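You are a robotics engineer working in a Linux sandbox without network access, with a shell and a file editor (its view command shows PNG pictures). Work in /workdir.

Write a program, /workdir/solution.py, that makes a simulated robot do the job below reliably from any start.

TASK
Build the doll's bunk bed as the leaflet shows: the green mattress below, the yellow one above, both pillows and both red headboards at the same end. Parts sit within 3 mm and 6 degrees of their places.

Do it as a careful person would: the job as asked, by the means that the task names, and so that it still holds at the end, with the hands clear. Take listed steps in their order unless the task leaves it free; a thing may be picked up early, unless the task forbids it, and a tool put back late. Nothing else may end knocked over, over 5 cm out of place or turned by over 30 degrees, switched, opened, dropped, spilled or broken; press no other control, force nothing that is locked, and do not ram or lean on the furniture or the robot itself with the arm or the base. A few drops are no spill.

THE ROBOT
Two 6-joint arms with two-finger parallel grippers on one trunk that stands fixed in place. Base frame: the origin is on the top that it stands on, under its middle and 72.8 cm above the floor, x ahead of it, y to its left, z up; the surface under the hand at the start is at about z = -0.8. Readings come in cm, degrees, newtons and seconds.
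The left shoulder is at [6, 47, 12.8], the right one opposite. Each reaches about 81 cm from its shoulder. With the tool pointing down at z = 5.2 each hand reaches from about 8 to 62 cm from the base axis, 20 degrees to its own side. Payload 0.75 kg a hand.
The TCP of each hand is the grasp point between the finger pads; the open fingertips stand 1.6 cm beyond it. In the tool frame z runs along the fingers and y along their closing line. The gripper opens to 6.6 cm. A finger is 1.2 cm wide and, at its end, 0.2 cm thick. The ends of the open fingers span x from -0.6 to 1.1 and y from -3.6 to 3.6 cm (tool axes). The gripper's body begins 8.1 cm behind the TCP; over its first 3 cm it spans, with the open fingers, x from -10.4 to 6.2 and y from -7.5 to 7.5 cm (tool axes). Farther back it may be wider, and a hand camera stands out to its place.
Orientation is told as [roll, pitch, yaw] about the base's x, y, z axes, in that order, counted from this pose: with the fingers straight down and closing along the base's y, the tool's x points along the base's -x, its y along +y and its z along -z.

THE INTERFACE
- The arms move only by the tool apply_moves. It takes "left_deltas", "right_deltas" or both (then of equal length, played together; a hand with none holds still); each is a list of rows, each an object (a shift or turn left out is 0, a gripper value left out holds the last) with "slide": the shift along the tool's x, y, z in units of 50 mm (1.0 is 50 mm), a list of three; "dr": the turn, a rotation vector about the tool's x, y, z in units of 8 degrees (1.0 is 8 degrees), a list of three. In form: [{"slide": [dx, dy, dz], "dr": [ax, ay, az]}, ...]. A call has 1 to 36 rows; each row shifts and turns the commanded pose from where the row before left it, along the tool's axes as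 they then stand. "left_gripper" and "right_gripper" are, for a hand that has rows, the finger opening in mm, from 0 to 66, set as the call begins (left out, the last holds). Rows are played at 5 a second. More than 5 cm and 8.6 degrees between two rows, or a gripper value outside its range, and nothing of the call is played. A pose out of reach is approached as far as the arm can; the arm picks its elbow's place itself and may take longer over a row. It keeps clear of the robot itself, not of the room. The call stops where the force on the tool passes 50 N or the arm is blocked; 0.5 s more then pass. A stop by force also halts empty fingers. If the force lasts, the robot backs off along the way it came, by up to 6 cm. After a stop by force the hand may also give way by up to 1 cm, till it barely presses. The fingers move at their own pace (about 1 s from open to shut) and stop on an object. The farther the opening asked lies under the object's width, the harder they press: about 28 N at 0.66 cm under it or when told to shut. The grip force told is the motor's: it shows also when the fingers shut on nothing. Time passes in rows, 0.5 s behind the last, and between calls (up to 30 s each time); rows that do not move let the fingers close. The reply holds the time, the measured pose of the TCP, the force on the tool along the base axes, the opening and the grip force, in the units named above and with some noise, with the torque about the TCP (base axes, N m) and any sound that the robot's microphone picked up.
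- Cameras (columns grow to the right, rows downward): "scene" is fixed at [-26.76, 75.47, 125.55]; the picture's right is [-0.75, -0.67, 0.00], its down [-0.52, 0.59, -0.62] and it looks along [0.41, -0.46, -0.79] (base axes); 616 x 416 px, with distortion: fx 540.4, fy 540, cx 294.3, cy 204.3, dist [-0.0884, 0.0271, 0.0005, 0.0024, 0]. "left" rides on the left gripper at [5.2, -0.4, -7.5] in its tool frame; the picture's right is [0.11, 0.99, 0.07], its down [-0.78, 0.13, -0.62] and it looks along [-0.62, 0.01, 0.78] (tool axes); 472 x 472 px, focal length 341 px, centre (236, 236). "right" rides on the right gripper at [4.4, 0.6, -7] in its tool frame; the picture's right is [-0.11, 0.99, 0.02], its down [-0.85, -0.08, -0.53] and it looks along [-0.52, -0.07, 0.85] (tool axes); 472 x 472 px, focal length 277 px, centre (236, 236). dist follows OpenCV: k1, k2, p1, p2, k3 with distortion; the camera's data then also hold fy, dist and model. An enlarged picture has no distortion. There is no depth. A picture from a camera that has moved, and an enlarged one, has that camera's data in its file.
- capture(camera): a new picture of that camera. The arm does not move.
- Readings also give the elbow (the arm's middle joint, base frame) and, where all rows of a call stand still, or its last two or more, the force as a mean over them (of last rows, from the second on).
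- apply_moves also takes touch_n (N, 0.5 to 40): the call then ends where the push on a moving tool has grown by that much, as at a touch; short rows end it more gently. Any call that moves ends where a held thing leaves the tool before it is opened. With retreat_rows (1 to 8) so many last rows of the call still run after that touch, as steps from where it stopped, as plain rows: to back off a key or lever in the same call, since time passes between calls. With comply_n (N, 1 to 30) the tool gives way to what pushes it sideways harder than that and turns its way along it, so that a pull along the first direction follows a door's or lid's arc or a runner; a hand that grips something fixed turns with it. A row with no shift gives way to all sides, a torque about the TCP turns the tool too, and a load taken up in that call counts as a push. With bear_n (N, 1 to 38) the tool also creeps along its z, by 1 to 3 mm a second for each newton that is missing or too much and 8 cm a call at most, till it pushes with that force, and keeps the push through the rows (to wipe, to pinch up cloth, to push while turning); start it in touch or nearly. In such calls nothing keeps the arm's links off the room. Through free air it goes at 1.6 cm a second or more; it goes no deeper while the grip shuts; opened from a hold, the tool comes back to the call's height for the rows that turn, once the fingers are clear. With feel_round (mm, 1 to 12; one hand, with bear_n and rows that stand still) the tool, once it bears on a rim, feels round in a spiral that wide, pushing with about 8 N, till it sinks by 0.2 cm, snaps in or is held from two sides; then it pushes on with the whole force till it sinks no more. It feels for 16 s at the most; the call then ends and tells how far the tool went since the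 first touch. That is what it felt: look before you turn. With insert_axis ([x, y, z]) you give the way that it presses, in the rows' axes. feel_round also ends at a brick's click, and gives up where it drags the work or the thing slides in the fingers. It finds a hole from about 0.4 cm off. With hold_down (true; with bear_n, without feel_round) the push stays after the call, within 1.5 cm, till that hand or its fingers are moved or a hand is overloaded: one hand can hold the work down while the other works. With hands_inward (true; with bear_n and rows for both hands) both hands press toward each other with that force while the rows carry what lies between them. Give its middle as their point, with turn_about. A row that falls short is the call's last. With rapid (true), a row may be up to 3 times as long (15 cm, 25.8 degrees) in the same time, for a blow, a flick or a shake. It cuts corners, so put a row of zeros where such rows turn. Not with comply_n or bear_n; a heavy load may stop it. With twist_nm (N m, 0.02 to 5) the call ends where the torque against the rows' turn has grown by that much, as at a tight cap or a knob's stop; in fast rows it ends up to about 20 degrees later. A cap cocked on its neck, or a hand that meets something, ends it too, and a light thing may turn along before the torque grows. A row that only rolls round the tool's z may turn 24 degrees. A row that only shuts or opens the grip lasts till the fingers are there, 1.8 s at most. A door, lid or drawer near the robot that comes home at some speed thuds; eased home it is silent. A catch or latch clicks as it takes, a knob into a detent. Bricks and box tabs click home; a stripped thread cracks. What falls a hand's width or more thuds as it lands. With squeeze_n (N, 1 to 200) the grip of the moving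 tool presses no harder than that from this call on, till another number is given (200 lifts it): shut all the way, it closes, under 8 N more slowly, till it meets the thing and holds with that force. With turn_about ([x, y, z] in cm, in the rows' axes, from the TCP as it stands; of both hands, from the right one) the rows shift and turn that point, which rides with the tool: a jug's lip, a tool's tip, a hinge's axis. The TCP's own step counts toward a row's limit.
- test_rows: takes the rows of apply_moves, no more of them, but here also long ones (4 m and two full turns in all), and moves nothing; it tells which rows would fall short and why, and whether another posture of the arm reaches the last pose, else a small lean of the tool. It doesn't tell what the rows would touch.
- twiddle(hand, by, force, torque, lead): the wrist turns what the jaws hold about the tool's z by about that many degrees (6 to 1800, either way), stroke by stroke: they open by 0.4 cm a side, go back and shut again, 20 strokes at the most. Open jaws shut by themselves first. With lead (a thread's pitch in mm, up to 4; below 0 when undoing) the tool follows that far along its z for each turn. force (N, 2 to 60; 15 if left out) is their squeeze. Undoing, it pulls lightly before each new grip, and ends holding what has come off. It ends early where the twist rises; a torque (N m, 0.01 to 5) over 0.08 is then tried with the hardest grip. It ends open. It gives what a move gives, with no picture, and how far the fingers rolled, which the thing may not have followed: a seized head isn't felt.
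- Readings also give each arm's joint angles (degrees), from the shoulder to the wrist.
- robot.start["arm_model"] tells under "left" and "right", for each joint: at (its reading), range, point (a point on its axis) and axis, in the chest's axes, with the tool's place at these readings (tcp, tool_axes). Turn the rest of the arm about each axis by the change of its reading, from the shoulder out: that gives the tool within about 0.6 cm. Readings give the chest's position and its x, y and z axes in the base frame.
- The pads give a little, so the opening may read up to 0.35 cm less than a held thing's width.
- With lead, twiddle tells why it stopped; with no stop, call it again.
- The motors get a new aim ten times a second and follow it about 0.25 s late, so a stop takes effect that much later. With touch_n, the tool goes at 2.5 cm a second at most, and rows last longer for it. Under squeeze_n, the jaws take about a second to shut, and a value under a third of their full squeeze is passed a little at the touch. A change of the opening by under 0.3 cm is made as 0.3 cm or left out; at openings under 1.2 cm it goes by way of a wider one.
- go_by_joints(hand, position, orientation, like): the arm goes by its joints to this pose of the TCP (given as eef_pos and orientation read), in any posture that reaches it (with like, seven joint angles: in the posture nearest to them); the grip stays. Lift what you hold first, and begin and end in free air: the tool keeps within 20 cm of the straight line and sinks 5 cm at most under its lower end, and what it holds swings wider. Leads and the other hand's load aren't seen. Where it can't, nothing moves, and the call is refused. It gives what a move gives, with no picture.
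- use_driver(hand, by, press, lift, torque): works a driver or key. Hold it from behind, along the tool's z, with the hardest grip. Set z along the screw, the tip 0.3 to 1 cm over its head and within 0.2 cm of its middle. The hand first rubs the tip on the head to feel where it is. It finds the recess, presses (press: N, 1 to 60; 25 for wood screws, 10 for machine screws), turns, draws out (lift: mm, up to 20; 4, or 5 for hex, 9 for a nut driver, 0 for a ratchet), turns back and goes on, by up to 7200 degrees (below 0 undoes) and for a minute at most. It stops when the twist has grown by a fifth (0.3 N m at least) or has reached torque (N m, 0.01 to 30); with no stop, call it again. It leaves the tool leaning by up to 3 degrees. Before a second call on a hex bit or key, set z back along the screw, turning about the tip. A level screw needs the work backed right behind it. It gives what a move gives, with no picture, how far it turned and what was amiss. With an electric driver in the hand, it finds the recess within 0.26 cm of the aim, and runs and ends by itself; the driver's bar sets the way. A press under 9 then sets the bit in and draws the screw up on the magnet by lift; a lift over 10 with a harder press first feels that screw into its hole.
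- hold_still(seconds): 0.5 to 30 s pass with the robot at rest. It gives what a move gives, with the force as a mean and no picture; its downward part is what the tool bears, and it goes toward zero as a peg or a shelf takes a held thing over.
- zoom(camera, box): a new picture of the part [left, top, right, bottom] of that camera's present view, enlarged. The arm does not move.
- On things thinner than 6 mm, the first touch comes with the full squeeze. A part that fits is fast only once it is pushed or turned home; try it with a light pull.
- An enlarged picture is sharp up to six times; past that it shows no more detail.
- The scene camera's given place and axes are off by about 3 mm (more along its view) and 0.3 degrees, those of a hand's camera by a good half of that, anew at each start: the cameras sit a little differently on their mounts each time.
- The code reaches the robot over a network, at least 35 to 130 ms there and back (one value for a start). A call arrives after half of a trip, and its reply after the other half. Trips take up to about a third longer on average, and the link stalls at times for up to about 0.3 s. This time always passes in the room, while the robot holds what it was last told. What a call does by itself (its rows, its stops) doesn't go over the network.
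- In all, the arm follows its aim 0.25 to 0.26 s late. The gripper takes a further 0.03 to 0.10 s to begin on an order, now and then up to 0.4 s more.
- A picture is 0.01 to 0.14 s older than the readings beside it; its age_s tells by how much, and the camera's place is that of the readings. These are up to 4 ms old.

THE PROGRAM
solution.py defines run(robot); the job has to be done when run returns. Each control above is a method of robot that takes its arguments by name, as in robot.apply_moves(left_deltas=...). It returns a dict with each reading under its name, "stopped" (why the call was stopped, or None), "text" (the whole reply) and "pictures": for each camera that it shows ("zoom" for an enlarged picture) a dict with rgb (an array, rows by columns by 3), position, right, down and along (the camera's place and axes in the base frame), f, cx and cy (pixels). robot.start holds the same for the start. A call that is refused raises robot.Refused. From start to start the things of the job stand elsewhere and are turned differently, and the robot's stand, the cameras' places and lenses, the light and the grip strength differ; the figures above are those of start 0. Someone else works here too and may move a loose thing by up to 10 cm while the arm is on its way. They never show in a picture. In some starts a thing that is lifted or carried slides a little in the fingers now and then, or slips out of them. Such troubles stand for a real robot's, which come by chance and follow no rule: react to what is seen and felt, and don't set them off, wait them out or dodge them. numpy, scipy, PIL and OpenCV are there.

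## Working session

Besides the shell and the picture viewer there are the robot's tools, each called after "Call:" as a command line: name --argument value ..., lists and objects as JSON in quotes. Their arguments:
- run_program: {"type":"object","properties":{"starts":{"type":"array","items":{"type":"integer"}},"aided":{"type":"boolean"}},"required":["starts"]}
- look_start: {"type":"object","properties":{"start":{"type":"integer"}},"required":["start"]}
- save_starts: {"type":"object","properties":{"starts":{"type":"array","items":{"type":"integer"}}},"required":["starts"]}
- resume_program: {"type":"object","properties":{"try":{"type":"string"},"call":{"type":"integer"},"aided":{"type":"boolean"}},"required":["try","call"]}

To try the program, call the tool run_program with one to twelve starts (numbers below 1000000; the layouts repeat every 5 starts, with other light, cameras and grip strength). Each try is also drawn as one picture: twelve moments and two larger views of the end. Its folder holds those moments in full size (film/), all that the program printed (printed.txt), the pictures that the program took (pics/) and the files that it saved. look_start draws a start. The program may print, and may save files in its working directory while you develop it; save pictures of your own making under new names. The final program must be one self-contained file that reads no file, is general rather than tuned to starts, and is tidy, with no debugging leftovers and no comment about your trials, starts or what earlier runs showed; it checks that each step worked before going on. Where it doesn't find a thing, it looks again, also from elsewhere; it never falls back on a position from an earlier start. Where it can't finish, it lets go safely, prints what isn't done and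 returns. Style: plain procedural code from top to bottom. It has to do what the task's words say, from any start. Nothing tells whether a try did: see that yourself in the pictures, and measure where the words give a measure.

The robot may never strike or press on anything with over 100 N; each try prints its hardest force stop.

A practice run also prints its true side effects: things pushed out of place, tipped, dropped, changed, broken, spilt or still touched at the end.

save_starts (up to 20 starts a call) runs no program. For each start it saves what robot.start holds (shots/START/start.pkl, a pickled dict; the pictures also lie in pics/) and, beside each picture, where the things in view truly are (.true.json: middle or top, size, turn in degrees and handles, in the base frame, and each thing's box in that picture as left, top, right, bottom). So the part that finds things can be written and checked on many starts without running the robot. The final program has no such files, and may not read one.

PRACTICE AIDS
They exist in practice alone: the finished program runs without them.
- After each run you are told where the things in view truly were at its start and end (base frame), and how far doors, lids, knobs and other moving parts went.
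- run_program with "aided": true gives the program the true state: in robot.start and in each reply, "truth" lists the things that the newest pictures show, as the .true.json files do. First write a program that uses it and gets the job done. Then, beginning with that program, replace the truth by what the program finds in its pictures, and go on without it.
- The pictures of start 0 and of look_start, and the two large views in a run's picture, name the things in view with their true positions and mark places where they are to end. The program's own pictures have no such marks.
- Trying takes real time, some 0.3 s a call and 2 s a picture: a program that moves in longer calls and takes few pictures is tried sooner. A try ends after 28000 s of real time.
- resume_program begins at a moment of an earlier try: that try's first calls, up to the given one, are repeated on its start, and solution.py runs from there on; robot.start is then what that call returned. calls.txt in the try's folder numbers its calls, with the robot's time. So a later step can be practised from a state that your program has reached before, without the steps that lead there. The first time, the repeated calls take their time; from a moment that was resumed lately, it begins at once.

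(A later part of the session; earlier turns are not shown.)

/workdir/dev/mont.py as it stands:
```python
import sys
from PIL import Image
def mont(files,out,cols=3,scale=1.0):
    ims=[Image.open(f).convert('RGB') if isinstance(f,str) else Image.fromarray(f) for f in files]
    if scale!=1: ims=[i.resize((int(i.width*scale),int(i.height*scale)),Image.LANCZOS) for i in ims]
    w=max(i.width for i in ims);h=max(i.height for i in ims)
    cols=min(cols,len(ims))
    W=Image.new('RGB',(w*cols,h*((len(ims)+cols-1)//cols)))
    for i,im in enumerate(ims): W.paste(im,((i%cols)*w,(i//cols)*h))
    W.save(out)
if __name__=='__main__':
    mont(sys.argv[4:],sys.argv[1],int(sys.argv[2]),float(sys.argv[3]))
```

```bash
cd /workdir; cat dev/geo3.py; cat dev/geo1.py; cat dev/cal2.py; cat solution.py
```

```text
from ba import *
from kin import *
from geo1 import coarse
from mont import mont
from scipy.optimize import least_squares
np.set_printoptions(suppress=True,linewidth=170)
def rails(h,r): return [(-8.9,8.9,3,4.4,-h,0,r),(-8.9,8.9,-4.4,-3,-h,0,r),(7.5,8.9,-3,3,-h,0,r),(-8.9,-7.5,-3,3,-h,0,r)]
CORN=[(a*8.2,c*3.7) for a in(-1,1) for c in(-1,1)]
def lower(p,counts=None):
    r=p['r'];b=rails(p['h'],r)+[(x-.9,x+.9,-3,3,p['sb'],p['st'],r) for x in(-5,0,5)]+[(7.8,8.6,-p['by'],p['by'],0,p['bh'],r)]
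    return make(b,holes=[(x,y,0,p['hr']) for x,y in CORN],counts=counts)
def upper(p,counts=None):
    r=p['r'];b=rails(p['h'],r)+[(7.8,8.6,-2.7,2.7,0,1.5,r)]
    for y0,y1 in((p['ly'],3),(-3,-p['ly'])):
        b+=[(-7.5,7.5,y0,y1,p['lb'],p['lt'],r)];w=p['pw']
        b+=[(x0,x1,y0,y1,p['lt'],p['kt'],r) for x0,x1 in((-7.5,-5-w),(-5+w,-w),(w,5-w),(5+w,7.5))]
    return make(b,holes=[(x,y,0,p['hr']) for x,y in CORN]+[(p[k],p['sy'],0,p['sr']) for k in('s1','s2','s3','s4')],counts=counts)
def post(p,counts=None): return make(rods=[(0,0,p['R'],0,p['H']),(0,0,p['r'],p['H'],p['H']+.9)])
def slat(p,counts=None): return make([(-.9,.9,-p['L'],p['L'],0,p['H'],p['r'])],counts=counts)
def matt(p,counts=None): return make([(-7.3,7.3,-p['W'],p['W'],0,p['H'],p['r']),(p['x0'],p['x1'],-p['pw'],p['pw'],p['H']-.3,p['ph'],p['r2'])],counts=counts)
def guard(p,counts=None):
    return make([(-4,4,-p['W'],p['W'],p['z0'],2.8,p['r'])]+[(s*p['lx']-p['lw'],s*p['lx']+p['lw'],-p['ld'],p['ld'],p['zb'],p['z0']+.1,p['r2']) for s in(-1,1)],counts=counts,step=.15)
def ladder(p,counts=None):
    b=[]
    for s in(-1,1):
        x=s*p['x'];b+=[(x-p['w'],x+p['w'],-p['d'],p['d'],0,14.35,p['r']),(x-p['hw'],x+p['hw'],p['hy'],-p['d']+.1,p['h0'],p['h1'],p['r'])]
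    b+=[(-p['x'],p['x'],-p['rd'],p['rd'],p['z0']+i*p['dz']-p['rh'],p['z0']+i*p['dz']+p['rh'],p['r']) for i in range(5)]
    return make(b,rods=[(s*p['x'],p['py'],p['pr'],p['h0']-.9,p['h0']) for s in(-1,1)],counts=counts,step=.15)
B={'lower bunk frame':(lower,dict(r=.04,h=2,sb=-1.6,st=-.8,by=2.7,bh=1.5,hr=.365),3.6),
'upper bunk frame':(upper,dict(r=.04,h=2.4,ly=2.4,lb=-2.4,lt=-1.8,kt=-1.3,pw=1.0,hr=.365,s1=5.5,s2=-.5,s3=-3.2,s4=-5.8,sy=3.7,sr=.27),2.4),
'bed post':(post,dict(R=.7,H=7.2,r=.3),1.2),'bed slat':(slat,dict(L=2.95,H=.8,r=.05),0),
'green mattress':(matt,dict(W=2.85,H=2,r=.3,x0=3.9,x1=6.8,pw=2.2,ph=2.7,r2=.25),0),
'guard rail':(guard,dict(W=.5,z0=1.4,r=.1,lx=3,lw=.5,ld=.45,zb=0,r2=.05),1.2),
'bunk ladder':(ladder,dict(x=1.35,w=.45,d=.3,r=.04,hw=.4,hy=-1.55,h0=12.4,h1=13.9,rd=.25,z0=2,dz=2.2,rh=.3,py=-1.05,pr=.22),0)}
B['yellow mattress']=B['green mattress']
def tp(t,s):
    T=truth_pose(t,s)@pose(rz(180),[0,0,B[t['name']][2]])
    if t['name']=='bunk ladder': T=T@pose(p=[0,.6,0])
    return T
def camtrue(h,x,q,mount): return fk(h,q+x[:6])@pose(Rot.from_rotvec(x[9:12],degrees=True).as_matrix(),x[6:9])@mount
if __name__=='__main__':
  V=[]
  for run,s in(('008_start9',.961),('008_start10',.939),('008_start12',.981)):
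    L=pickle.load(open(f'../runs/{run}/log.pkl','rb'));st=L['start']
    for h in('left','right'):
        mount=inv(pose(ori(st[h+'_orientation']),st[h+'_eef_pos']))@campose(st['pictures'][h]);W=[]
        for e in L['log']:
            if e['h']!=h: continue
            pic=prep(e['pic']);pic['mask']=cv2.dilate(cv2.morphologyEx((pic['rgb'].max(2)<45).astype(np.uint8),cv2.MORPH_OPEN,np.ones((25,25))),np.ones((9,9)))>0
            W.append(dict(run=run,h=h,name=e['thing']['name'],thing=e['thing'],pics=[pic],Tt=tp(e['thing'],s),q=ik(h,pic['T']@inv(mount)),mount=mount,s=s))
        x=np.zeros(12);used=[]
        for names in(['lower bunk frame'],['upper bunk frame','yellow mattress','green mattress']):
            for v in W:
                if v['name'] not in names: continue
                m=B[v['name']][0](B[v['name']][1]);pic=v['pics'][0]
                T,q=max([fit(m,T,[pic]) for T in coarse(m,v['Tt'],pic)],key=lambda a:a[1]['frac']);T,q=fit(m,T,[pic])
                if q['frac']>.6: used.append((v,inv(pic['T'])@T))
            def err(x):
                o=[]
                for v,Tc in used:
                    T=camtrue(h,x,v['q'],v['mount'])@Tc;k=3 if 'matt' in v['name'] else 1
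                    o.append(np.r_[(T[:3,3]-v['Tt'][:3,3])/.1,Rot.from_matrix(T[:3,:3]@inv(v['Tt'][:3,:3])).as_rotvec(degrees=True)/.4]/k)
                return np.r_[np.ravel(o),x/np.r_[1,3,3,4,4,2,.3,.3,.3,.3,.3,.3]]
            x=least_squares(err,x,loss='soft_l1').x
            for v in W: v['pics'][0]['T']=camtrue(h,x,v['q'],v['mount'])
        print(run,h,len(used),x.round(2));V+=W
  for v in V: v['T']=v['Tt'].copy();del v['pics'][0]['tone']
  pickle.dump(V,open('views.pkl','wb'))
import sys;sys.path.insert(0,'/workdir/dev')
from v0 import *
from mont import mont
par=dict(L=8.9,W=4.4,li=7.5,wi=3.0,top=3.6,bot=1.2,hx=8.2,hy=3.7,hr=.36,sx=5.0,sw=.9,st=2.4,bx0=7.9,bx1=8.6,by=2.8)
def lower(p,counts=None):
    L,W,li,wi,top,bot=[p[k] for k in('L','W','li','wi','top','bot')];r=.04
    b=[(-L,L,wi,W,bot,top,r),(-L,L,-W,-wi,bot,top,r),(li,L,-wi,wi,bot,top,r),(-L,-li,-wi,wi,bot,top,r)]
    b+=[(x-p['sw'],x+p['sw'],-wi,wi,p['st']-.8,p['st'],r) for x in(-p['sx'],0,p['sx'])]
    b+=[(p['bx0'],p['bx1'],-p['by'],p['by'],top,top+1.2,r)]
    return make(b,holes=[(a*p['hx'],c*p['hy'],top,p['hr']) for a in(-1,1) for c in(-1,1)],counts=counts)
def coarse(m,T,pic):
    # shift search in the picture against the edge map
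    eye=app(inv(T),pic['T'][:3,3]);P,D,ok,K=outline(m,eye);ok[ok]=~hidden(m,eye,P[ok]);P=P[ok];D=D[ok]
    t=cv2.GaussianBlur(pic['tone'],(0,0),3);gx=cv2.Sobel(t,-1,1,0);gy=cv2.Sobel(t,-1,0,1);out=[]
    for yaw in(-4,0,4):
      for dx in np.arange(-3,3.1,.25):
        for dy in np.arange(-3,3.1,.25):
            T2=pose(rz(yaw)@T[:3,:3],T[:3,3]+[dx,dy,0]);W=app(T2,P[::3]);uv=proj(pic,W);tt=unit(proj(pic,W+D[::3]@T2[:3,:3].T*.01)-uv)
            k=inview(pic,W);u=uv[k].astype(int)
            out.append((np.minimum(np.linalg.norm(gx[u[:,1],u[:,0]]*-tt[k,1:]+gy[u[:,1],u[:,0]]*tt[k,:1],axis=1),80).sum(),T2))
    out.sort(key=lambda a:-a[0]);return [o[1] for o in out[:2]]
if __name__=='__main__':
    m=lower(par);res=[];ims=[]
    for run,s in(('004_start2',.981),('004_start3',.944),('004_start5',.939)):
        L=pickle.load(open(f'/workdir/runs/{run}/log.pkl','rb'));st=pickle.load(open(f'/workdir/runs/{run}/start.pkl','rb'))
        Tt=truth_pose([t for t in st['truth'] if t['name']=='lower bunk frame'][0],s)
        for e in L:
            pic=prep(e['pic']);c=[fit(m,T,[pic]) for T in coarse(m,Tt,pic)];T,q=max(c,key=lambda a:a[1]['frac'])
            T,q=fit(m,T,[pic])
            res.append(dict(run=run,name=e['name'],hand=e['hand'],read=e['read'],pic=e['pic'],T=T,Tt=Tt,frac=q['frac'],model=st['arm_model'][e['hand']]))
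            if len(ims)<4 and e['name'] in('left00','left02','left05','left17'): ims.append(draw(pic,[(m,T)],1.5))
        print(run,[round(r['frac'],2) for r in res if r['run']==run].__repr__().replace('np.float64','').replace('(','').replace(')',''))
    pickle.dump(res,open('/workdir/dev/cal.pkl','wb'));mont(ims,'/workdir/pics/m.png',2)
from geo3 import *
res=pickle.load(open('cal2.pkl','rb'));m=lower(dict(r=.03,h=2,sb=-1.55,st=-.8,by=2.7,bh=1.4,hr=.372))
import os
if not os.path.exists('cal3.pkl'):
    for r in res:
        pic=prep(r['pic']);r['T'],q=fit(m,r['T']@pose(p=[0,0,3.6]),[pic]);r['frac']=q['frac'];r['H']=q['H'];r['Tt']=r['Tt']@pose(p=[0,0,3.2]);r['cam']=pic['T'];r['age']=r['pic']['age_s'];del r['pic']
    pickle.dump(res,open('cal3.pkl','wb'))
res=pickle.load(open('cal3.pkl','rb'))
for run in ('004_start2','004_start3','004_start5'):
  for h in('left','right'):
    D=[r for r in res if r['run']==run and r['hand']==h]
    Ms=[inv(pose(ori(r['read'][h+'_orientation']),r['read'][h+'_eef_pos']))@r['cam'] for r in D];mount=pose(Rot.from_matrix([M[:3,:3] for M in Ms]).mean().as_matrix(),np.mean([M[:3,3] for M in Ms],0))
    pq=np.zeros(6)
    for r in D: r['q']=ik(h,r['cam']@inv(mount));r['g']=grav(h,r['q']);r['dir']=np.sign(r['q']-pq);pq=r['q'];r['Wt']=np.linalg.cholesky(inv(inv(r['H'])+np.diag([.01]*3+[3e-4]*3)**2)).T
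    D=[r for r in D if r['frac']>.75 and r['q'][2]>10]
    qm=np.mean([r['q'] for r in D],0);gm=np.mean([r['g'] for r in D],0)
    names=dict(off=(6,4),tool=(3,.5),toolr=(3,.3),shift=(3,.5),yaw=(1,1),sc=(1,.01),grav=(6,1),gear=(6,.02),fric=(6,.3),baser=(2,1),dl=(2,.2))
    for use in ([],['baser'],['grav'],['gear'],['fric'],['dl'],['baser','grav'],['baser','grav','gear','fric']):
        full=['off','shift','sc','tool','toolr','yaw']+use
        def un(x):
            p={k:np.zeros(n) for k,(n,s) in names.items()};i=0
            for k in full: n,s=names[k];p[k]=x[i:i+n]*s;i+=n
            return p
        def err(x):
            p=un(x);o=[]
            for r in D:
                C=fk(h,r['q']+p['off']+p['grav']*(r['g']-gm)+p['gear']*(r['q']-qm)+p['fric']*r['dir'],np.r_[p['dl'],0])@mount@pose(Rot.from_rotvec(p['toolr'],degrees=True).as_matrix(),mount[:3,:3].T@p['tool'])
                F=pose(Rot.from_rotvec(np.r_[p['baser'],p['yaw']],degrees=True).as_matrix()@r['Tt'][:3,:3],r['Tt'][:3,3]+p['shift'])
                X=inv(C)@F;X[:3,3]/=1+p['sc'];X=r['cam']@X
                o.append(np.r_[X[:3,3]-r['T'][:3,3],Rot.from_matrix(X[:3,:3]@inv(r['T'][:3,:3])).as_rotvec()])
            return np.array(o)
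        s=least_squares(lambda x:np.r_[np.ravel([r['Wt']@e for r,e in zip(D,err(x))]),x],np.zeros(sum(names[k][0] for k in full)),loss='soft_l1',f_scale=2)
        print(run[-1],h,use,round(s.cost),(err(s.x).std(0)*[1,1,1,57,57,57]).round(3))
        if len(use)==4 : print('   ',' '.join(f'{k}={v.round(2)}' for k,v in un(s.x).items() if k in full))
import numpy as np, cv2, pickle
from scipy.spatial.transform import Rotation as Rot
R0=np.diag([-1.,1.,-1.])
def ori(rpy): return Rot.from_euler('xyz',rpy,degrees=True).as_matrix()@R0
def pose(R=np.eye(3),p=(0,0,0)):
    T=np.eye(4);T[:3,:3]=R;T[:3,3]=p;return T
def rz(a): return Rot.from_euler('z',a,degrees=True).as_matrix()
inv=np.linalg.inv
def app(T,P): return np.asarray(P)@T[:3,:3].T+T[:3,3]
def unit(v): return v/np.maximum(np.linalg.norm(v,axis=-1,keepdims=True),1e-12)
def campose(p):
    R=np.column_stack([p['right'],p['down'],p['along']]);u,_,vt=np.linalg.svd(R);return pose(u@vt,p['position'])
def prep(p):
    rgb=p['rgb'].astype(np.float32)
    b=cv2.GaussianBlur(rgb,(0,0),0.9)
    y=b.mean(2)
    return dict(rgb=p['rgb'],T=campose(p),f=p['f'],cx=p['cx']-.5,cy=p['cy']-.5,tone=np.dstack([y,(b[...,0]-b[...,2])*.8,(b[...,1]-y)*1.6]))
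def proj(pic,P):
    c=app(inv(pic['T']),P);return c[...,:2]/np.maximum(c[...,2:],1e-3)*pic['f']+[pic['cx'],pic['cy']]
def ray(pic,uv):
    uv=np.asarray(uv,float);return np.concatenate([(uv-[pic['cx'],pic['cy']])/pic['f'],np.ones(uv.shape[:-1]+(1,))],-1)@pic['T'][:3,:3].T
def onplane(pic,uv,z):
    d=ray(pic,uv);o=pic['T'][:3,3];return o+d*((z-o[2])/d[...,2:])
def make(boxes=(),rods=(),holes=(),step=.25,counts=None):
    """boxes: x0,x1,y0,y1,z0,z1,r"""
    boxes=np.array(boxes,float).reshape(-1,7);C=[];D=[];A=[];B=[];RR=[];I=[];cn=[]
    for i,b in enumerate(boxes):
        lo,hi,r=b[0:6:2],b[1:6:2],b[6]
        for k in range(3):
            a,c=(k+1)%3,(k+2)%3
            n=int((hi[k]-lo[k]-2*r-.1)/step) if counts is None else counts[0][len(cn)]
            cn.append(n)
            if n<1: continue
            for sa in(-1,1):
                for sc in(-1,1):
                    P=np.zeros((n,3));P[:,k]=(lo[k]+hi[k])/2+(np.arange(n)-(n-1)/2)*step
                    P[:,a]=hi[a]-r if sa>0 else lo[a]+r;P[:,c]=hi[c]-r if sc>0 else lo[c]+r
                    C.append(P);D.append(np.tile(np.eye(3)[k],(n,1)));A.append(np.tile(np.eye(3)[a]*sa,(n,1)));B.append(np.tile(np.eye(3)[c]*sc,(n,1)));RR.append(np.full(n,r));I.append(np.full(n,i))
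    if len(C):
        C,D,A,B,RR,I=map(np.concatenate,(C,D,A,B,RR,I))
        P=C+(A+B)*RR[:,None]
        ins=((P[:,None]>boxes[None,:,0:6:2]-.03)&(P[:,None]<boxes[None,:,1:6:2]+.03)).all(2);ins[np.arange(len(P)),I]=False
        k=~ins.any(1) if counts is None else counts[1]
        E=[x[k] for x in(C,D,A,B,RR)]
    else: E=[np.zeros((0,3))]*4+[np.zeros(0)];k=None
    return dict(boxes=boxes,rods=np.array(rods,float).reshape(-1,5),holes=np.array(holes,float).reshape(-1,4),edges=E,counts=(cn,k))
def hidden(m,eye,P,pad=0.):
    d=eye-P;out=np.zeros(len(P),bool);L=np.linalg.norm(d,axis=1)
    if len(m['boxes']):
        b=m['boxes'];sh=b[:,6:]*.6+.01-pad
        with np.errstate(divide='ignore',invalid='ignore'):
            t0=((b[:,0:6:2]+sh)[None]-P[:,None])/d[:,None];t1=((b[:,1:6:2]-sh)[None]-P[:,None])/d[:,None]
        a=np.minimum(t0,t1).max(2);c=np.maximum(t0,t1).min(2)
        out|=((c>a)&(c>0)&(a<1)).any(1)
    for x,y,r,z0,z1 in m['rods']:
        o=P[:,:2]-[x,y];A=(d[:,:2]**2).sum(1)+1e-12;B=(o*d[:,:2]).sum(1);Cc=(o*o).sum(1)-(r-.02+pad)**2
        q=B*B-A*Cc;s=np.sqrt(np.maximum(q,0));ta=(z0+.01-pad-P[:,2])/d[:,2];tb=(z1-.01+pad-P[:,2])/d[:,2]
        a=np.maximum((-B-s)/A,np.minimum(ta,tb));c=np.minimum((-B+s)/A,np.maximum(ta,tb))
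        out|=(q>0)&(c>a)&(c>0)&(a<1)
    return out
def outline(m,eye):
    C,D,A,B,r=m['edges'];v=unit(eye-C);fa=(A*v).sum(1);fb=(B*v).sum(1)
    n=unit(np.cross(D,v));n*=np.sign((n*(A+B)).sum(1))[:,None]
    crease=(fa>0)&(fb>0)
    n[crease]=unit(A+B)[crease]
    ok=np.where(crease,np.minimum(fa,fb)>.12,np.maximum(fa,fb)>0)
    P=[C+n*r[:,None]];DD=[D];OK=[ok];K=[crease.astype(int)]
    a=np.arange(16)*np.pi/8;ring=np.c_[np.cos(a),np.sin(a),0*a];tang=np.c_[-np.sin(a),np.cos(a),0*a]
    for x,y,z,rr in m['holes']:
        P.append([x,y,z]+ring*rr);DD.append(tang);OK.append(np.full(16,unit(eye-[x,y,z])[2]>.25));K.append(np.full(16,2))
    for x,y,rr,z0,z1 in m['rods']:
        e=eye[:2]-[x,y];dist=np.linalg.norm(e);az=np.arctan2(e[1],e[0]);h=np.arccos(min(1,rr/dist))
        zs=np.linspace(z0+.15,z1-.15,24 if z1-z0>3 else 5)
        for s in(-1,1):
            P.append(np.c_[0*zs+x+rr*np.cos(az+s*h),0*zs+y+rr*np.sin(az+s*h),zs]);DD.append(np.tile([0,0,1.],(len(zs),1)));OK.append(np.ones(len(zs),bool));K.append(np.zeros(len(zs),int))
        if rr>.45:
            for z in(z0,z1):
                P.append([x,y,z]+ring*rr);DD.append(tang);OK.append(np.ones(16,bool));K.append(np.ones(16,int))
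    P,DD,OK,K=map(np.concatenate,(P,DD,OK,K))
    return P,DD,OK,K
def search(pic,W,Dw,L,nc=3,thr=2.0):
    uv=proj(pic,W);t=unit(proj(pic,W+Dw*.01)-uv);n=np.c_[-t[:,1],t[:,0]]
    s=np.arange(-L-1,L+2,dtype=np.float32)
    prof=0
    for o in(-1.5,0,1.5):
        g=(uv[:,None]+n[:,None]*s[None,:,None]+t[:,None]*o).astype(np.float32)
        prof=prof+cv2.remap(pic['tone'],g[...,0],g[...,1],cv2.INTER_LINEAR,borderMode=cv2.BORDER_REPLICATE)/3
    G=np.linalg.norm(prof[:,2:]-prof[:,:-2],axis=2)/2
    mid=G[:,1:-1];pk=np.where((mid>=G[:,:-2])&(mid>G[:,2:])&(mid>thr),mid,0)
    idx=np.argsort(-pk,1)[:,:nc];r=np.arange(len(W))[:,None]
    a,b,c=G[r,idx],G[r,idx+1],G[r,idx+2]
    off=idx+1-L+np.clip(.5*(a-c)/np.minimum(a-2*b+c,-1e-6),-.5,.5)
    return uv,n,off,pk[r,idx]
def inview(pic,W,mg=3):
    uv=proj(pic,W);H,Wd=pic['rgb'].shape[:2]
    ok=(uv[:,0]>mg)&(uv[:,1]>mg)&(uv[:,0]<Wd-1-mg)&(uv[:,1]<H-1-mg)
    if 'mask' in pic:
        u=np.clip(uv,0,[Wd-1,H-1]).astype(int);ok&=~pic['mask'][u[:,1],u[:,0]]
    return ok
def fit(m,T0,pics,sig=(2,2,2,5,5,5),reach=(.8,.5,.3,.15,.1,.1)):
    """T may carry a scale in its rotation block."""
    T=T0.copy();prior=1/np.r_[sig[:3],np.radians(sig[3:])]**2
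    for rc in reach:
        obs=[]
        for pic in pics:
            eye=app(inv(T),pic['T'][:3,3]);P,D,ok,K=outline(m,eye)
            ok=ok&inview(pic,app(T,P));ok[ok]=~hidden(m,eye,P[ok])
            if ok.sum()<3: continue
            W=app(T,P[ok]);px=pic['f']/np.median(app(inv(pic['T']),W)[:,2]);L=int(max(4,rc*px))
            obs.append((pic,P[ok],L,np.flatnonzero(ok))+search(pic,W,D[ok]@T[:3,:3].T,L))
        for it,fr in enumerate((.6,.45,.3,.2)):
            H=np.diag(prior);g=prior*np.r_[T0[:3,3]-T[:3,3],Rot.from_matrix(T0[:3,:3]@inv(T[:3,:3])).as_rotvec()];res=[];det=[]
            for pic,P,L,ids,uv,n,off,st in obs:
                W=app(T,P);c=app(inv(pic['T']),W);r=off-((proj(pic,W)-uv)*n).sum(1)[:,None];sg=max(.8,L*fr)
                w=np.minimum(st/8,1)*np.sqrt(st/(st[:,:1]+1e-9))*np.exp(-.5*(r/sg)**2);j=w.argmax(1);i=np.arange(len(j));w=w[i,j];r=r[i,j]
                gw=(np.c_[n,-(n*c[:,:2]).sum(1)/c[:,2]]*(pic['f']/c[:,2:]))@pic['T'][:3,:3].T
                J=np.c_[gw,np.cross(W-T[:3,3],gw)];ww=w/sg**2*.3
                H=H+(J*ww[:,None]).T@J;g=g+J.T@(ww*r);res.append(np.where(st[i,j]>0,r,99));det.append((pic,ids,uv+n*off[i,j][:,None],n,w))
            x=np.linalg.solve(H,g);T=pose(Rot.from_rotvec(x[3:]).as_matrix()@T[:3,:3],T[:3,3]+x[:3])
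    res=np.concatenate(res) if res else np.array([99.]);good=np.abs(res)<1.2
    return T,dict(frac=good.mean(),n=len(res),rms=np.sqrt(np.mean(res[good]**2)) if good.any() else 9,H=H,det=det)
def draw(pic,items,k=2):
    im=cv2.resize(pic['rgb'],None,fx=k,fy=k,interpolation=cv2.INTER_CUBIC).copy()
    for m,T in items:
        eye=app(inv(T),pic['T'][:3,3]);P,D,ok,K=outline(m,eye);ok=ok&inview(pic,app(T,P));ok[ok]=~hidden(m,eye,P[ok])
        for (u,v),kk in zip(proj(pic,app(T,P[ok])),K[ok]):
            cv2.circle(im,(int(((u+.5)*k-.5)*16),int(((v+.5)*k-.5)*16)),14,[(0,255,0),(0,255,255),(255,0,255)][kk],-1,cv2.LINE_AA,4)
    return im
def truth_pose(t,s):
    return pose(rz(t['yaw'])*s,[t['centre'][0],t['centre'][1],t['foot_top_z'][0]])
UP,FO,HA=30.594,30.0,19.98
SH={'left':np.array([6,47,12.8]),'right':np.array([6,-47,12.8])}
def rx(a): c,s=np.cos(a),np.sin(a);return np.array([[1,0,0],[0,c,-s],[0,s,c]])
def ry(a): c,s=np.cos(a),np.sin(a);return np.array([[c,0,s],[0,1,0],[-s,0,c]])
def rzz(a): c,s=np.cos(a),np.sin(a);return np.array([[c,-s,0],[s,c,0],[0,0,1]])
FL=ry(np.pi/2)
def fk(h,q,dl=(0,0,0),full=False):
    q=np.radians(q);A=rzz(q[0])@ry(q[1]);e=SH[h]+A[:,0]*(UP+dl[0]);B=A@ry(q[2]);w=e+B[:,0]*(FO+dl[1]);C=B@rx(q[3]);D=C@ry(q[4])@rx(q[5])
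    T=pose(D@FL,w+D[:,0]*(HA+dl[2]))
    if full: return T,np.array([SH[h],SH[h],e,w,w,w]),np.array([[0,0,1],A[:,1],A[:,1],B[:,0],C[:,1],D[:,0]])
    return T
def ik(h,T):
    w=T[:3,3]-HA*T[:3,2]-SH[h];d=np.linalg.norm(w);q0=np.arctan2(w[1],w[0])
    q2=np.arccos(np.clip((d*d-UP**2-FO**2)/(2*UP*FO),-1,1));q1=-np.arcsin(w[2]/d)-np.arctan2(FO*np.sin(q2),UP+FO*np.cos(q2))
    M=(rzz(q0)@ry(q1+q2)).T@T[:3,:3]@FL.T
    return np.degrees([q0,q1,q2,np.arctan2(M[1,0],-M[2,0]),np.arccos(M[0,0]),np.arctan2(M[0,1],M[0,2])])
def grav(h,q):
    T,P,A=fk(h,q,full=True);ms=[(.8,(P[1]+P[2])/2,1),(.7,(P[2]+P[3])/2,2),(.9,P[3]+T[:3,2]*9,5)]
    return np.array([sum(m*A[i]@np.cross(c-P[i],[0,0,-.098]) for m,c,j in ms if j>=i) for i in range(6)])
def run(robot):
    st=robot.start;log=[];rng=np.random.default_rng(int(st['left_eef_pos'][0]*100))
    T={}
    for t in st['truth']: T.setdefault(t['name'],[]).append(t)
    try:
      for h,sg,names in(('left',1,['lower bunk frame']*6+['upper bunk frame']*12+['bed post']*6+['green mattress']*5),('right',-1,['lower bunk frame']*6+['guard rail']*8+['bunk ladder']*10+['bed slat']*5+['yellow mattress']*4)):
        o='right' if sg>0 else 'left'
        robot.go_by_joints(hand=o,position=[28,-sg*32,28],orientation=[0,0,0])
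        mount=inv(pose(ori(st[h+'_orientation']),st[h+'_eef_pos']))@campose(st['pictures'][h])
        def go(P):
            r=robot.go_by_joints(hand=h,position=list(P[:3,3]),orientation=list(Rot.from_matrix(P[:3,:3]@R0).as_euler('xyz',degrees=True)))
            r=robot.hold_still(seconds=.5)
            log.append(dict(h=h,cmd=P,r={k:v for k,v in r.items() if k not in('pictures','truth')}));return r
        for n in names:
            t=T[n][rng.integers(len(T[n]))];c=np.array(t['centre']);rad=max(t['size'])/2+2
            for k in range(5000):
                R=rz(rng.uniform(-130,130))@ori([rng.uniform(-20,20),rng.uniform(-30,30),0])
                cam=c-R@mount[:3,:3]@unit(np.array([0,-.36,1]))*rng.uniform(17,30)
                P=pose(R,cam-R@mount[:3,3]);q=ik(h,P)
                if 15<q[2]<130 and 25<q[4]<115 and abs(q[3])<60 and abs(q[5])<160 and P[2,3]>(16 if sg>0 else 19.5) and 14<P[0,3]<42 and cam[0]<44: break
            else: continue
            try: r=go(P)
            except robot.Refused as e: print(e);continue
            pic=prep(st['pictures'][h]);pic['T']=pose(ori(r[h+'_orientation']),r[h+'_eef_pos'])@mount
            u,v=proj(pic,c);w=np.clip(pic['f']*rad/app(inv(pic['T']),c)[2],40,236);u,v=np.clip([u,v],w,472-w)
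            log[-1].update(pic=robot.zoom(camera=h,box=[int(u-w),int(v-w),int(u+w),int(v+w)])['pictures']['zoom'],thing=t)
    finally: pickle.dump(dict(log=log,start=st),open('log.pkl','wb'))
```

View /workdir/start0/pics/000_scene.png

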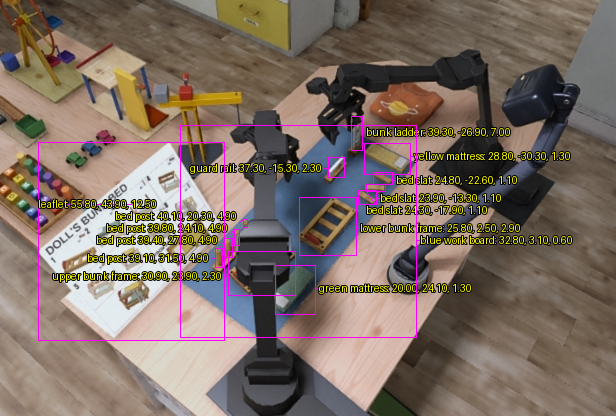

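```bash
cd /workdir; ls runs/003_start1 runs/003_start1/pics runs/005_start2/pics; cat shots/0/*.true.json 2>/dev/null | head -c 300; ls shots/0; python3 - <<'E'
import json,glob
f=glob.glob('/workdir/shots/0/pics/*scene*.true.json');print(f)
for t in json.load(open(f[0])): print(t)
E
```

```text
runs/003_start1:
calls.txt
film
film.png
gr.png
gr0.png
gu0.png
gu1.png
la0.png
la1.png
la2.png
leaf.png
leaf0.png
leaf1.png
leaf2.png
leaf3.png
leaf4.png
leaf5.png
lo.png
lo0.png
lo1.png
lo2.png
log.pkl
pics
printed.txt
r_leaf0.png
r_leaf1.png
r_leaf2.png
r_leaf3.png
r_leaf4.png
r_leaf5.png
sb.png
sc_bed.png
sc_bunk.png
sc_guard.png
sc_lower.png
sc_upper.png
sl.png
sl0.png
sl1.png
solution.py
up.png
up0.png
up1.png
up2.png
upb.png
upb1.png
upb2.png
ye0.png

runs/003_start1/pics:
000_left.json
000_left.png
000_right.json
000_right.png
000_scene.json
000_scene.png
002_left.json
002_left.png
003_zoom.json
003_zoom.png
004_zoom.json
004_zoom.png
005_zoom.json
005_zoom.png
006_zoom.json
006_zoom.png
007_zoom.json
007_zoom.png
008_zoom.json
008_zoom.png
011_left.json
011_left.png
012_zoom.json
012_zoom.png
013_zoom.json
013_zoom.png
014_zoom.json
014_zoom.png
016_left.json
016_left.png
017_zoom.json
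017_zoom.png
018_zoom.json
018_zoom.png
020_left.json
020_left.png
021_zoom.json
021_zoom.png
025_left.json
025_left.png
026_zoom.json
026_zoom.png
027_zoom.json
027_zoom.png
028_zoom.json
028_zoom.png
032_right.json
032_right.png
033_zoom.json
033_zoom.png
034_zoom.json
034_zoom.png
035_zoom.json
035_zoom.png
036_zoom.json
036_zoom.png
040_right.json
040_right.png
041_zoom.json
041_zoom.png
042_zoom.json
042_zoom.png
043_zoom.json
043_zoom.png
044_zoom.json
044_zoom.png
046_zoom.json
046_zoom.png
047_zoom.json
047_zoom.png
048_zoom.json
048_zoom.png
049_zoom.json
049_zoom.png
050_zoom.json
050_zoom.png

runs/005_start2/pics:
000_left.json
000_left.png
000_right.json
000_right.png
000_scene.json
000_scene.png
147_left.json
147_left.png
150_left.json
150_left.png
152_left.json
152_left.png
154_left.json
154_left.png
156_left.json
156_left.png
294_right.json
294_right.png
297_right.json
297_right.png
299_right.json
299_right.png
301_right.json
301_right.png
303_right.json
303_right.png
pics
start.pkl
['/workdir/shots/0/pics/000_scene.true.json']
time_s
things
```

View /workdir/runs/003_start1/leaf.png

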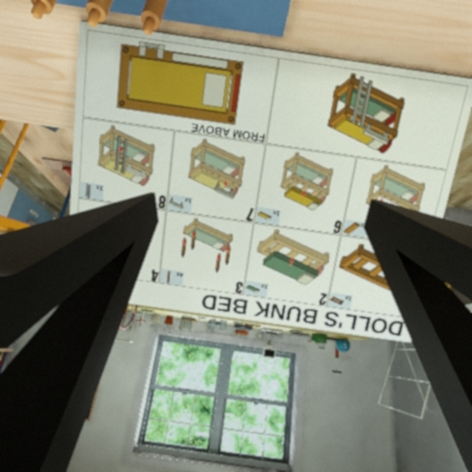

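```bash
cd /workdir; python3 dev/mont.py 2>&1 | head -5; cat dev/mont.py; python3 - <<'E'
import json,glob
f=glob.glob('/workdir/shots/0/pics/*scene*.true.json');print(f)
for t in json.load(open(f[0]))['things']: print(t)
E
```

```text
Traceback (most recent call last):
  File "/workdir/dev/mont.py", line 12, in <module>
    mont(sys.argv[4:],sys.argv[1],int(sys.argv[2]),float(sys.argv[3]))
                      ~~~~~~~~^^^
IndexError: list index out of range
import sys
from PIL import Image
def mont(files,out,cols=3,scale=1.0):
    ims=[Image.open(f).convert('RGB') if isinstance(f,str) else Image.fromarray(f) for f in files]
    if scale!=1: ims=[i.resize((int(i.width*scale),int(i.height*scale)),Image.LANCZOS) for i in ims]
    w=max(i.width for i in ims);h=max(i.height for i in ims)
    cols=min(cols,len(ims))
    W=Image.new('RGB',(w*cols,h*((len(ims)+cols-1)//cols)))
    for i,im in enumerate(ims): W.paste(im,((i%cols)*w,(i//cols)*h))
    W.save(out)
if __name__=='__main__':
    mont(sys.argv[4:],sys.argv[1],int(sys.argv[2]),float(sys.argv[3]))
['/workdir/shots/0/pics/000_scene.true.json']
{'name': 'bed post', 'centre': [39.1, 31.5, 4.9], 'size': [1.3, 1.3, 9.0], 'yaw': 72.0, 'tilt': 0, 'foot_top_z': [0.4, 9.4], 'box': [215, 248, 222, 267]}
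{'name': 'bed post', 'centre': [39.4, 27.8, 4.9], 'size': [1.3, 1.3, 9.0], 'yaw': 76.0, 'tilt': 0, 'foot_top_z': [0.4, 9.4], 'box': [224, 238, 232, 257]}
{'name': 'bed post', 'centre': [39.8, 24.1, 4.9], 'size': [1.3, 1.3, 9.0], 'yaw': 6.0, 'tilt': 0, 'foot_top_z': [0.4, 9.4], 'box': [234, 229, 239, 245]}
{'name': 'bed post', 'centre': [40.1, 20.3, 4.9], 'size': [1.3, 1.3, 9.0], 'yaw': -174.0, 'tilt': 0, 'foot_top_z': [0.4, 9.4], 'box': [243, 219, 247, 227]}
{'name': 'upper bunk frame', 'centre': [30.9, 23.9, 2.3], 'size': [16.7, 8.3, 4.5], 'yaw': -95.0, 'tilt': 0, 'foot_top_z': [0.0, 4.5], 'box': [228, 251, 295, 295]}
{'name': 'bed slat', 'centre': [23.9, -13.3, 1.1], 'size': [1.7, 5.5, 0.8], 'yaw': 90.0, 'tilt': 0, 'foot_top_z': [0.7, 1.4], 'box': [358, 190, 376, 204]}
{'name': 'bed slat', 'centre': [24.3, -17.9, 1.1], 'size': [1.7, 5.5, 0.8], 'yaw': -55.0, 'tilt': 0, 'foot_top_z': [0.7, 1.4], 'box': [366, 184, 385, 191]}
{'name': 'bed slat', 'centre': [24.8, -22.6, 1.1], 'size': [1.7, 5.5, 0.8], 'yaw': -85.0, 'tilt': 0, 'foot_top_z': [0.7, 1.4], 'box': [373, 172, 392, 184]}
{'name': 'green mattress', 'centre': [20.0, 24.1, 1.3], 'size': [13.7, 5.4, 2.5], 'yaw': -85.0, 'tilt': 0, 'foot_top_z': [0.0, 2.6], 'box': [275, 265, 315, 314]}
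{'name': 'yellow mattress', 'centre': [28.8, -30.3, 1.3], 'size': [13.7, 5.4, 2.5], 'yaw': 5.0, 'tilt': 0, 'foot_top_z': [0.0, 2.6], 'box': [364, 143, 410, 174]}
{'name': 'guard rail', 'centre': [37.3, -15.3, 2.3], 'size': [7.5, 0.9, 3.8], 'yaw': 95.0, 'tilt': 0, 'foot_top_z': [0.4, 4.2], 'box': [328, 157, 344, 177]}
{'name': 'bunk ladder', 'centre': [39.3, -26.9, 7.0], 'size': [3.5, 1.7, 13.5], 'yaw': -85.0, 'tilt': 3, 'foot_top_z': [0.3, 13.8], 'box': [351, 116, 362, 150]}
{'name': 'lower bunk frame', 'centre': [25.8, 2.5, 2.9], 'size': [16.7, 8.3, 5.6], 'yaw': -85.0, 'tilt': 0, 'foot_top_z': [0.0, 5.7], 'box': [299, 197, 356, 255]}
{'name': 'blue work board', 'centre': [32.8, 3.1, 0.6], 'size': [75.1, 30.1, 2.9], 'yaw': -85.0, 'tilt': 0, 'foot_top_z': [-0.8, 2.1], 'box': [180, 125, 416, 337]}
{'name': 'leaflet', 'centre': [55.8, 43.9, 12.5], 'size': [42.0, 19.3, 26.5], 'yaw': -85.0, 'tilt': 0, 'foot_top_z': [-0.8, 25.7], 'box': [38, 142, 224, 340]}
```

```bash
cd /workdir; r=runs/003_start1; python3 dev/mont.py pics/m.png 3 1 $r/la0.png $r/la1.png $r/la2.png $r/gu0.png $r/gu1.png $r/sl0.png; python3 dev/mont.py pics/m2.png 3 1 $r/up0.png $r/up1.png $r/up2.png $r/r_leaf3.png $r/r_leaf4.png $r/r_leaf5.png;  r=runs/005_start2/pics; python3 dev/mont.py pics/m3.png 3 1 $r/147_left.png $r/152_left.png $r/154_left.png $r/294_right.png $r/301_right.png $r/303_right.png
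```

```text
(no output)
```

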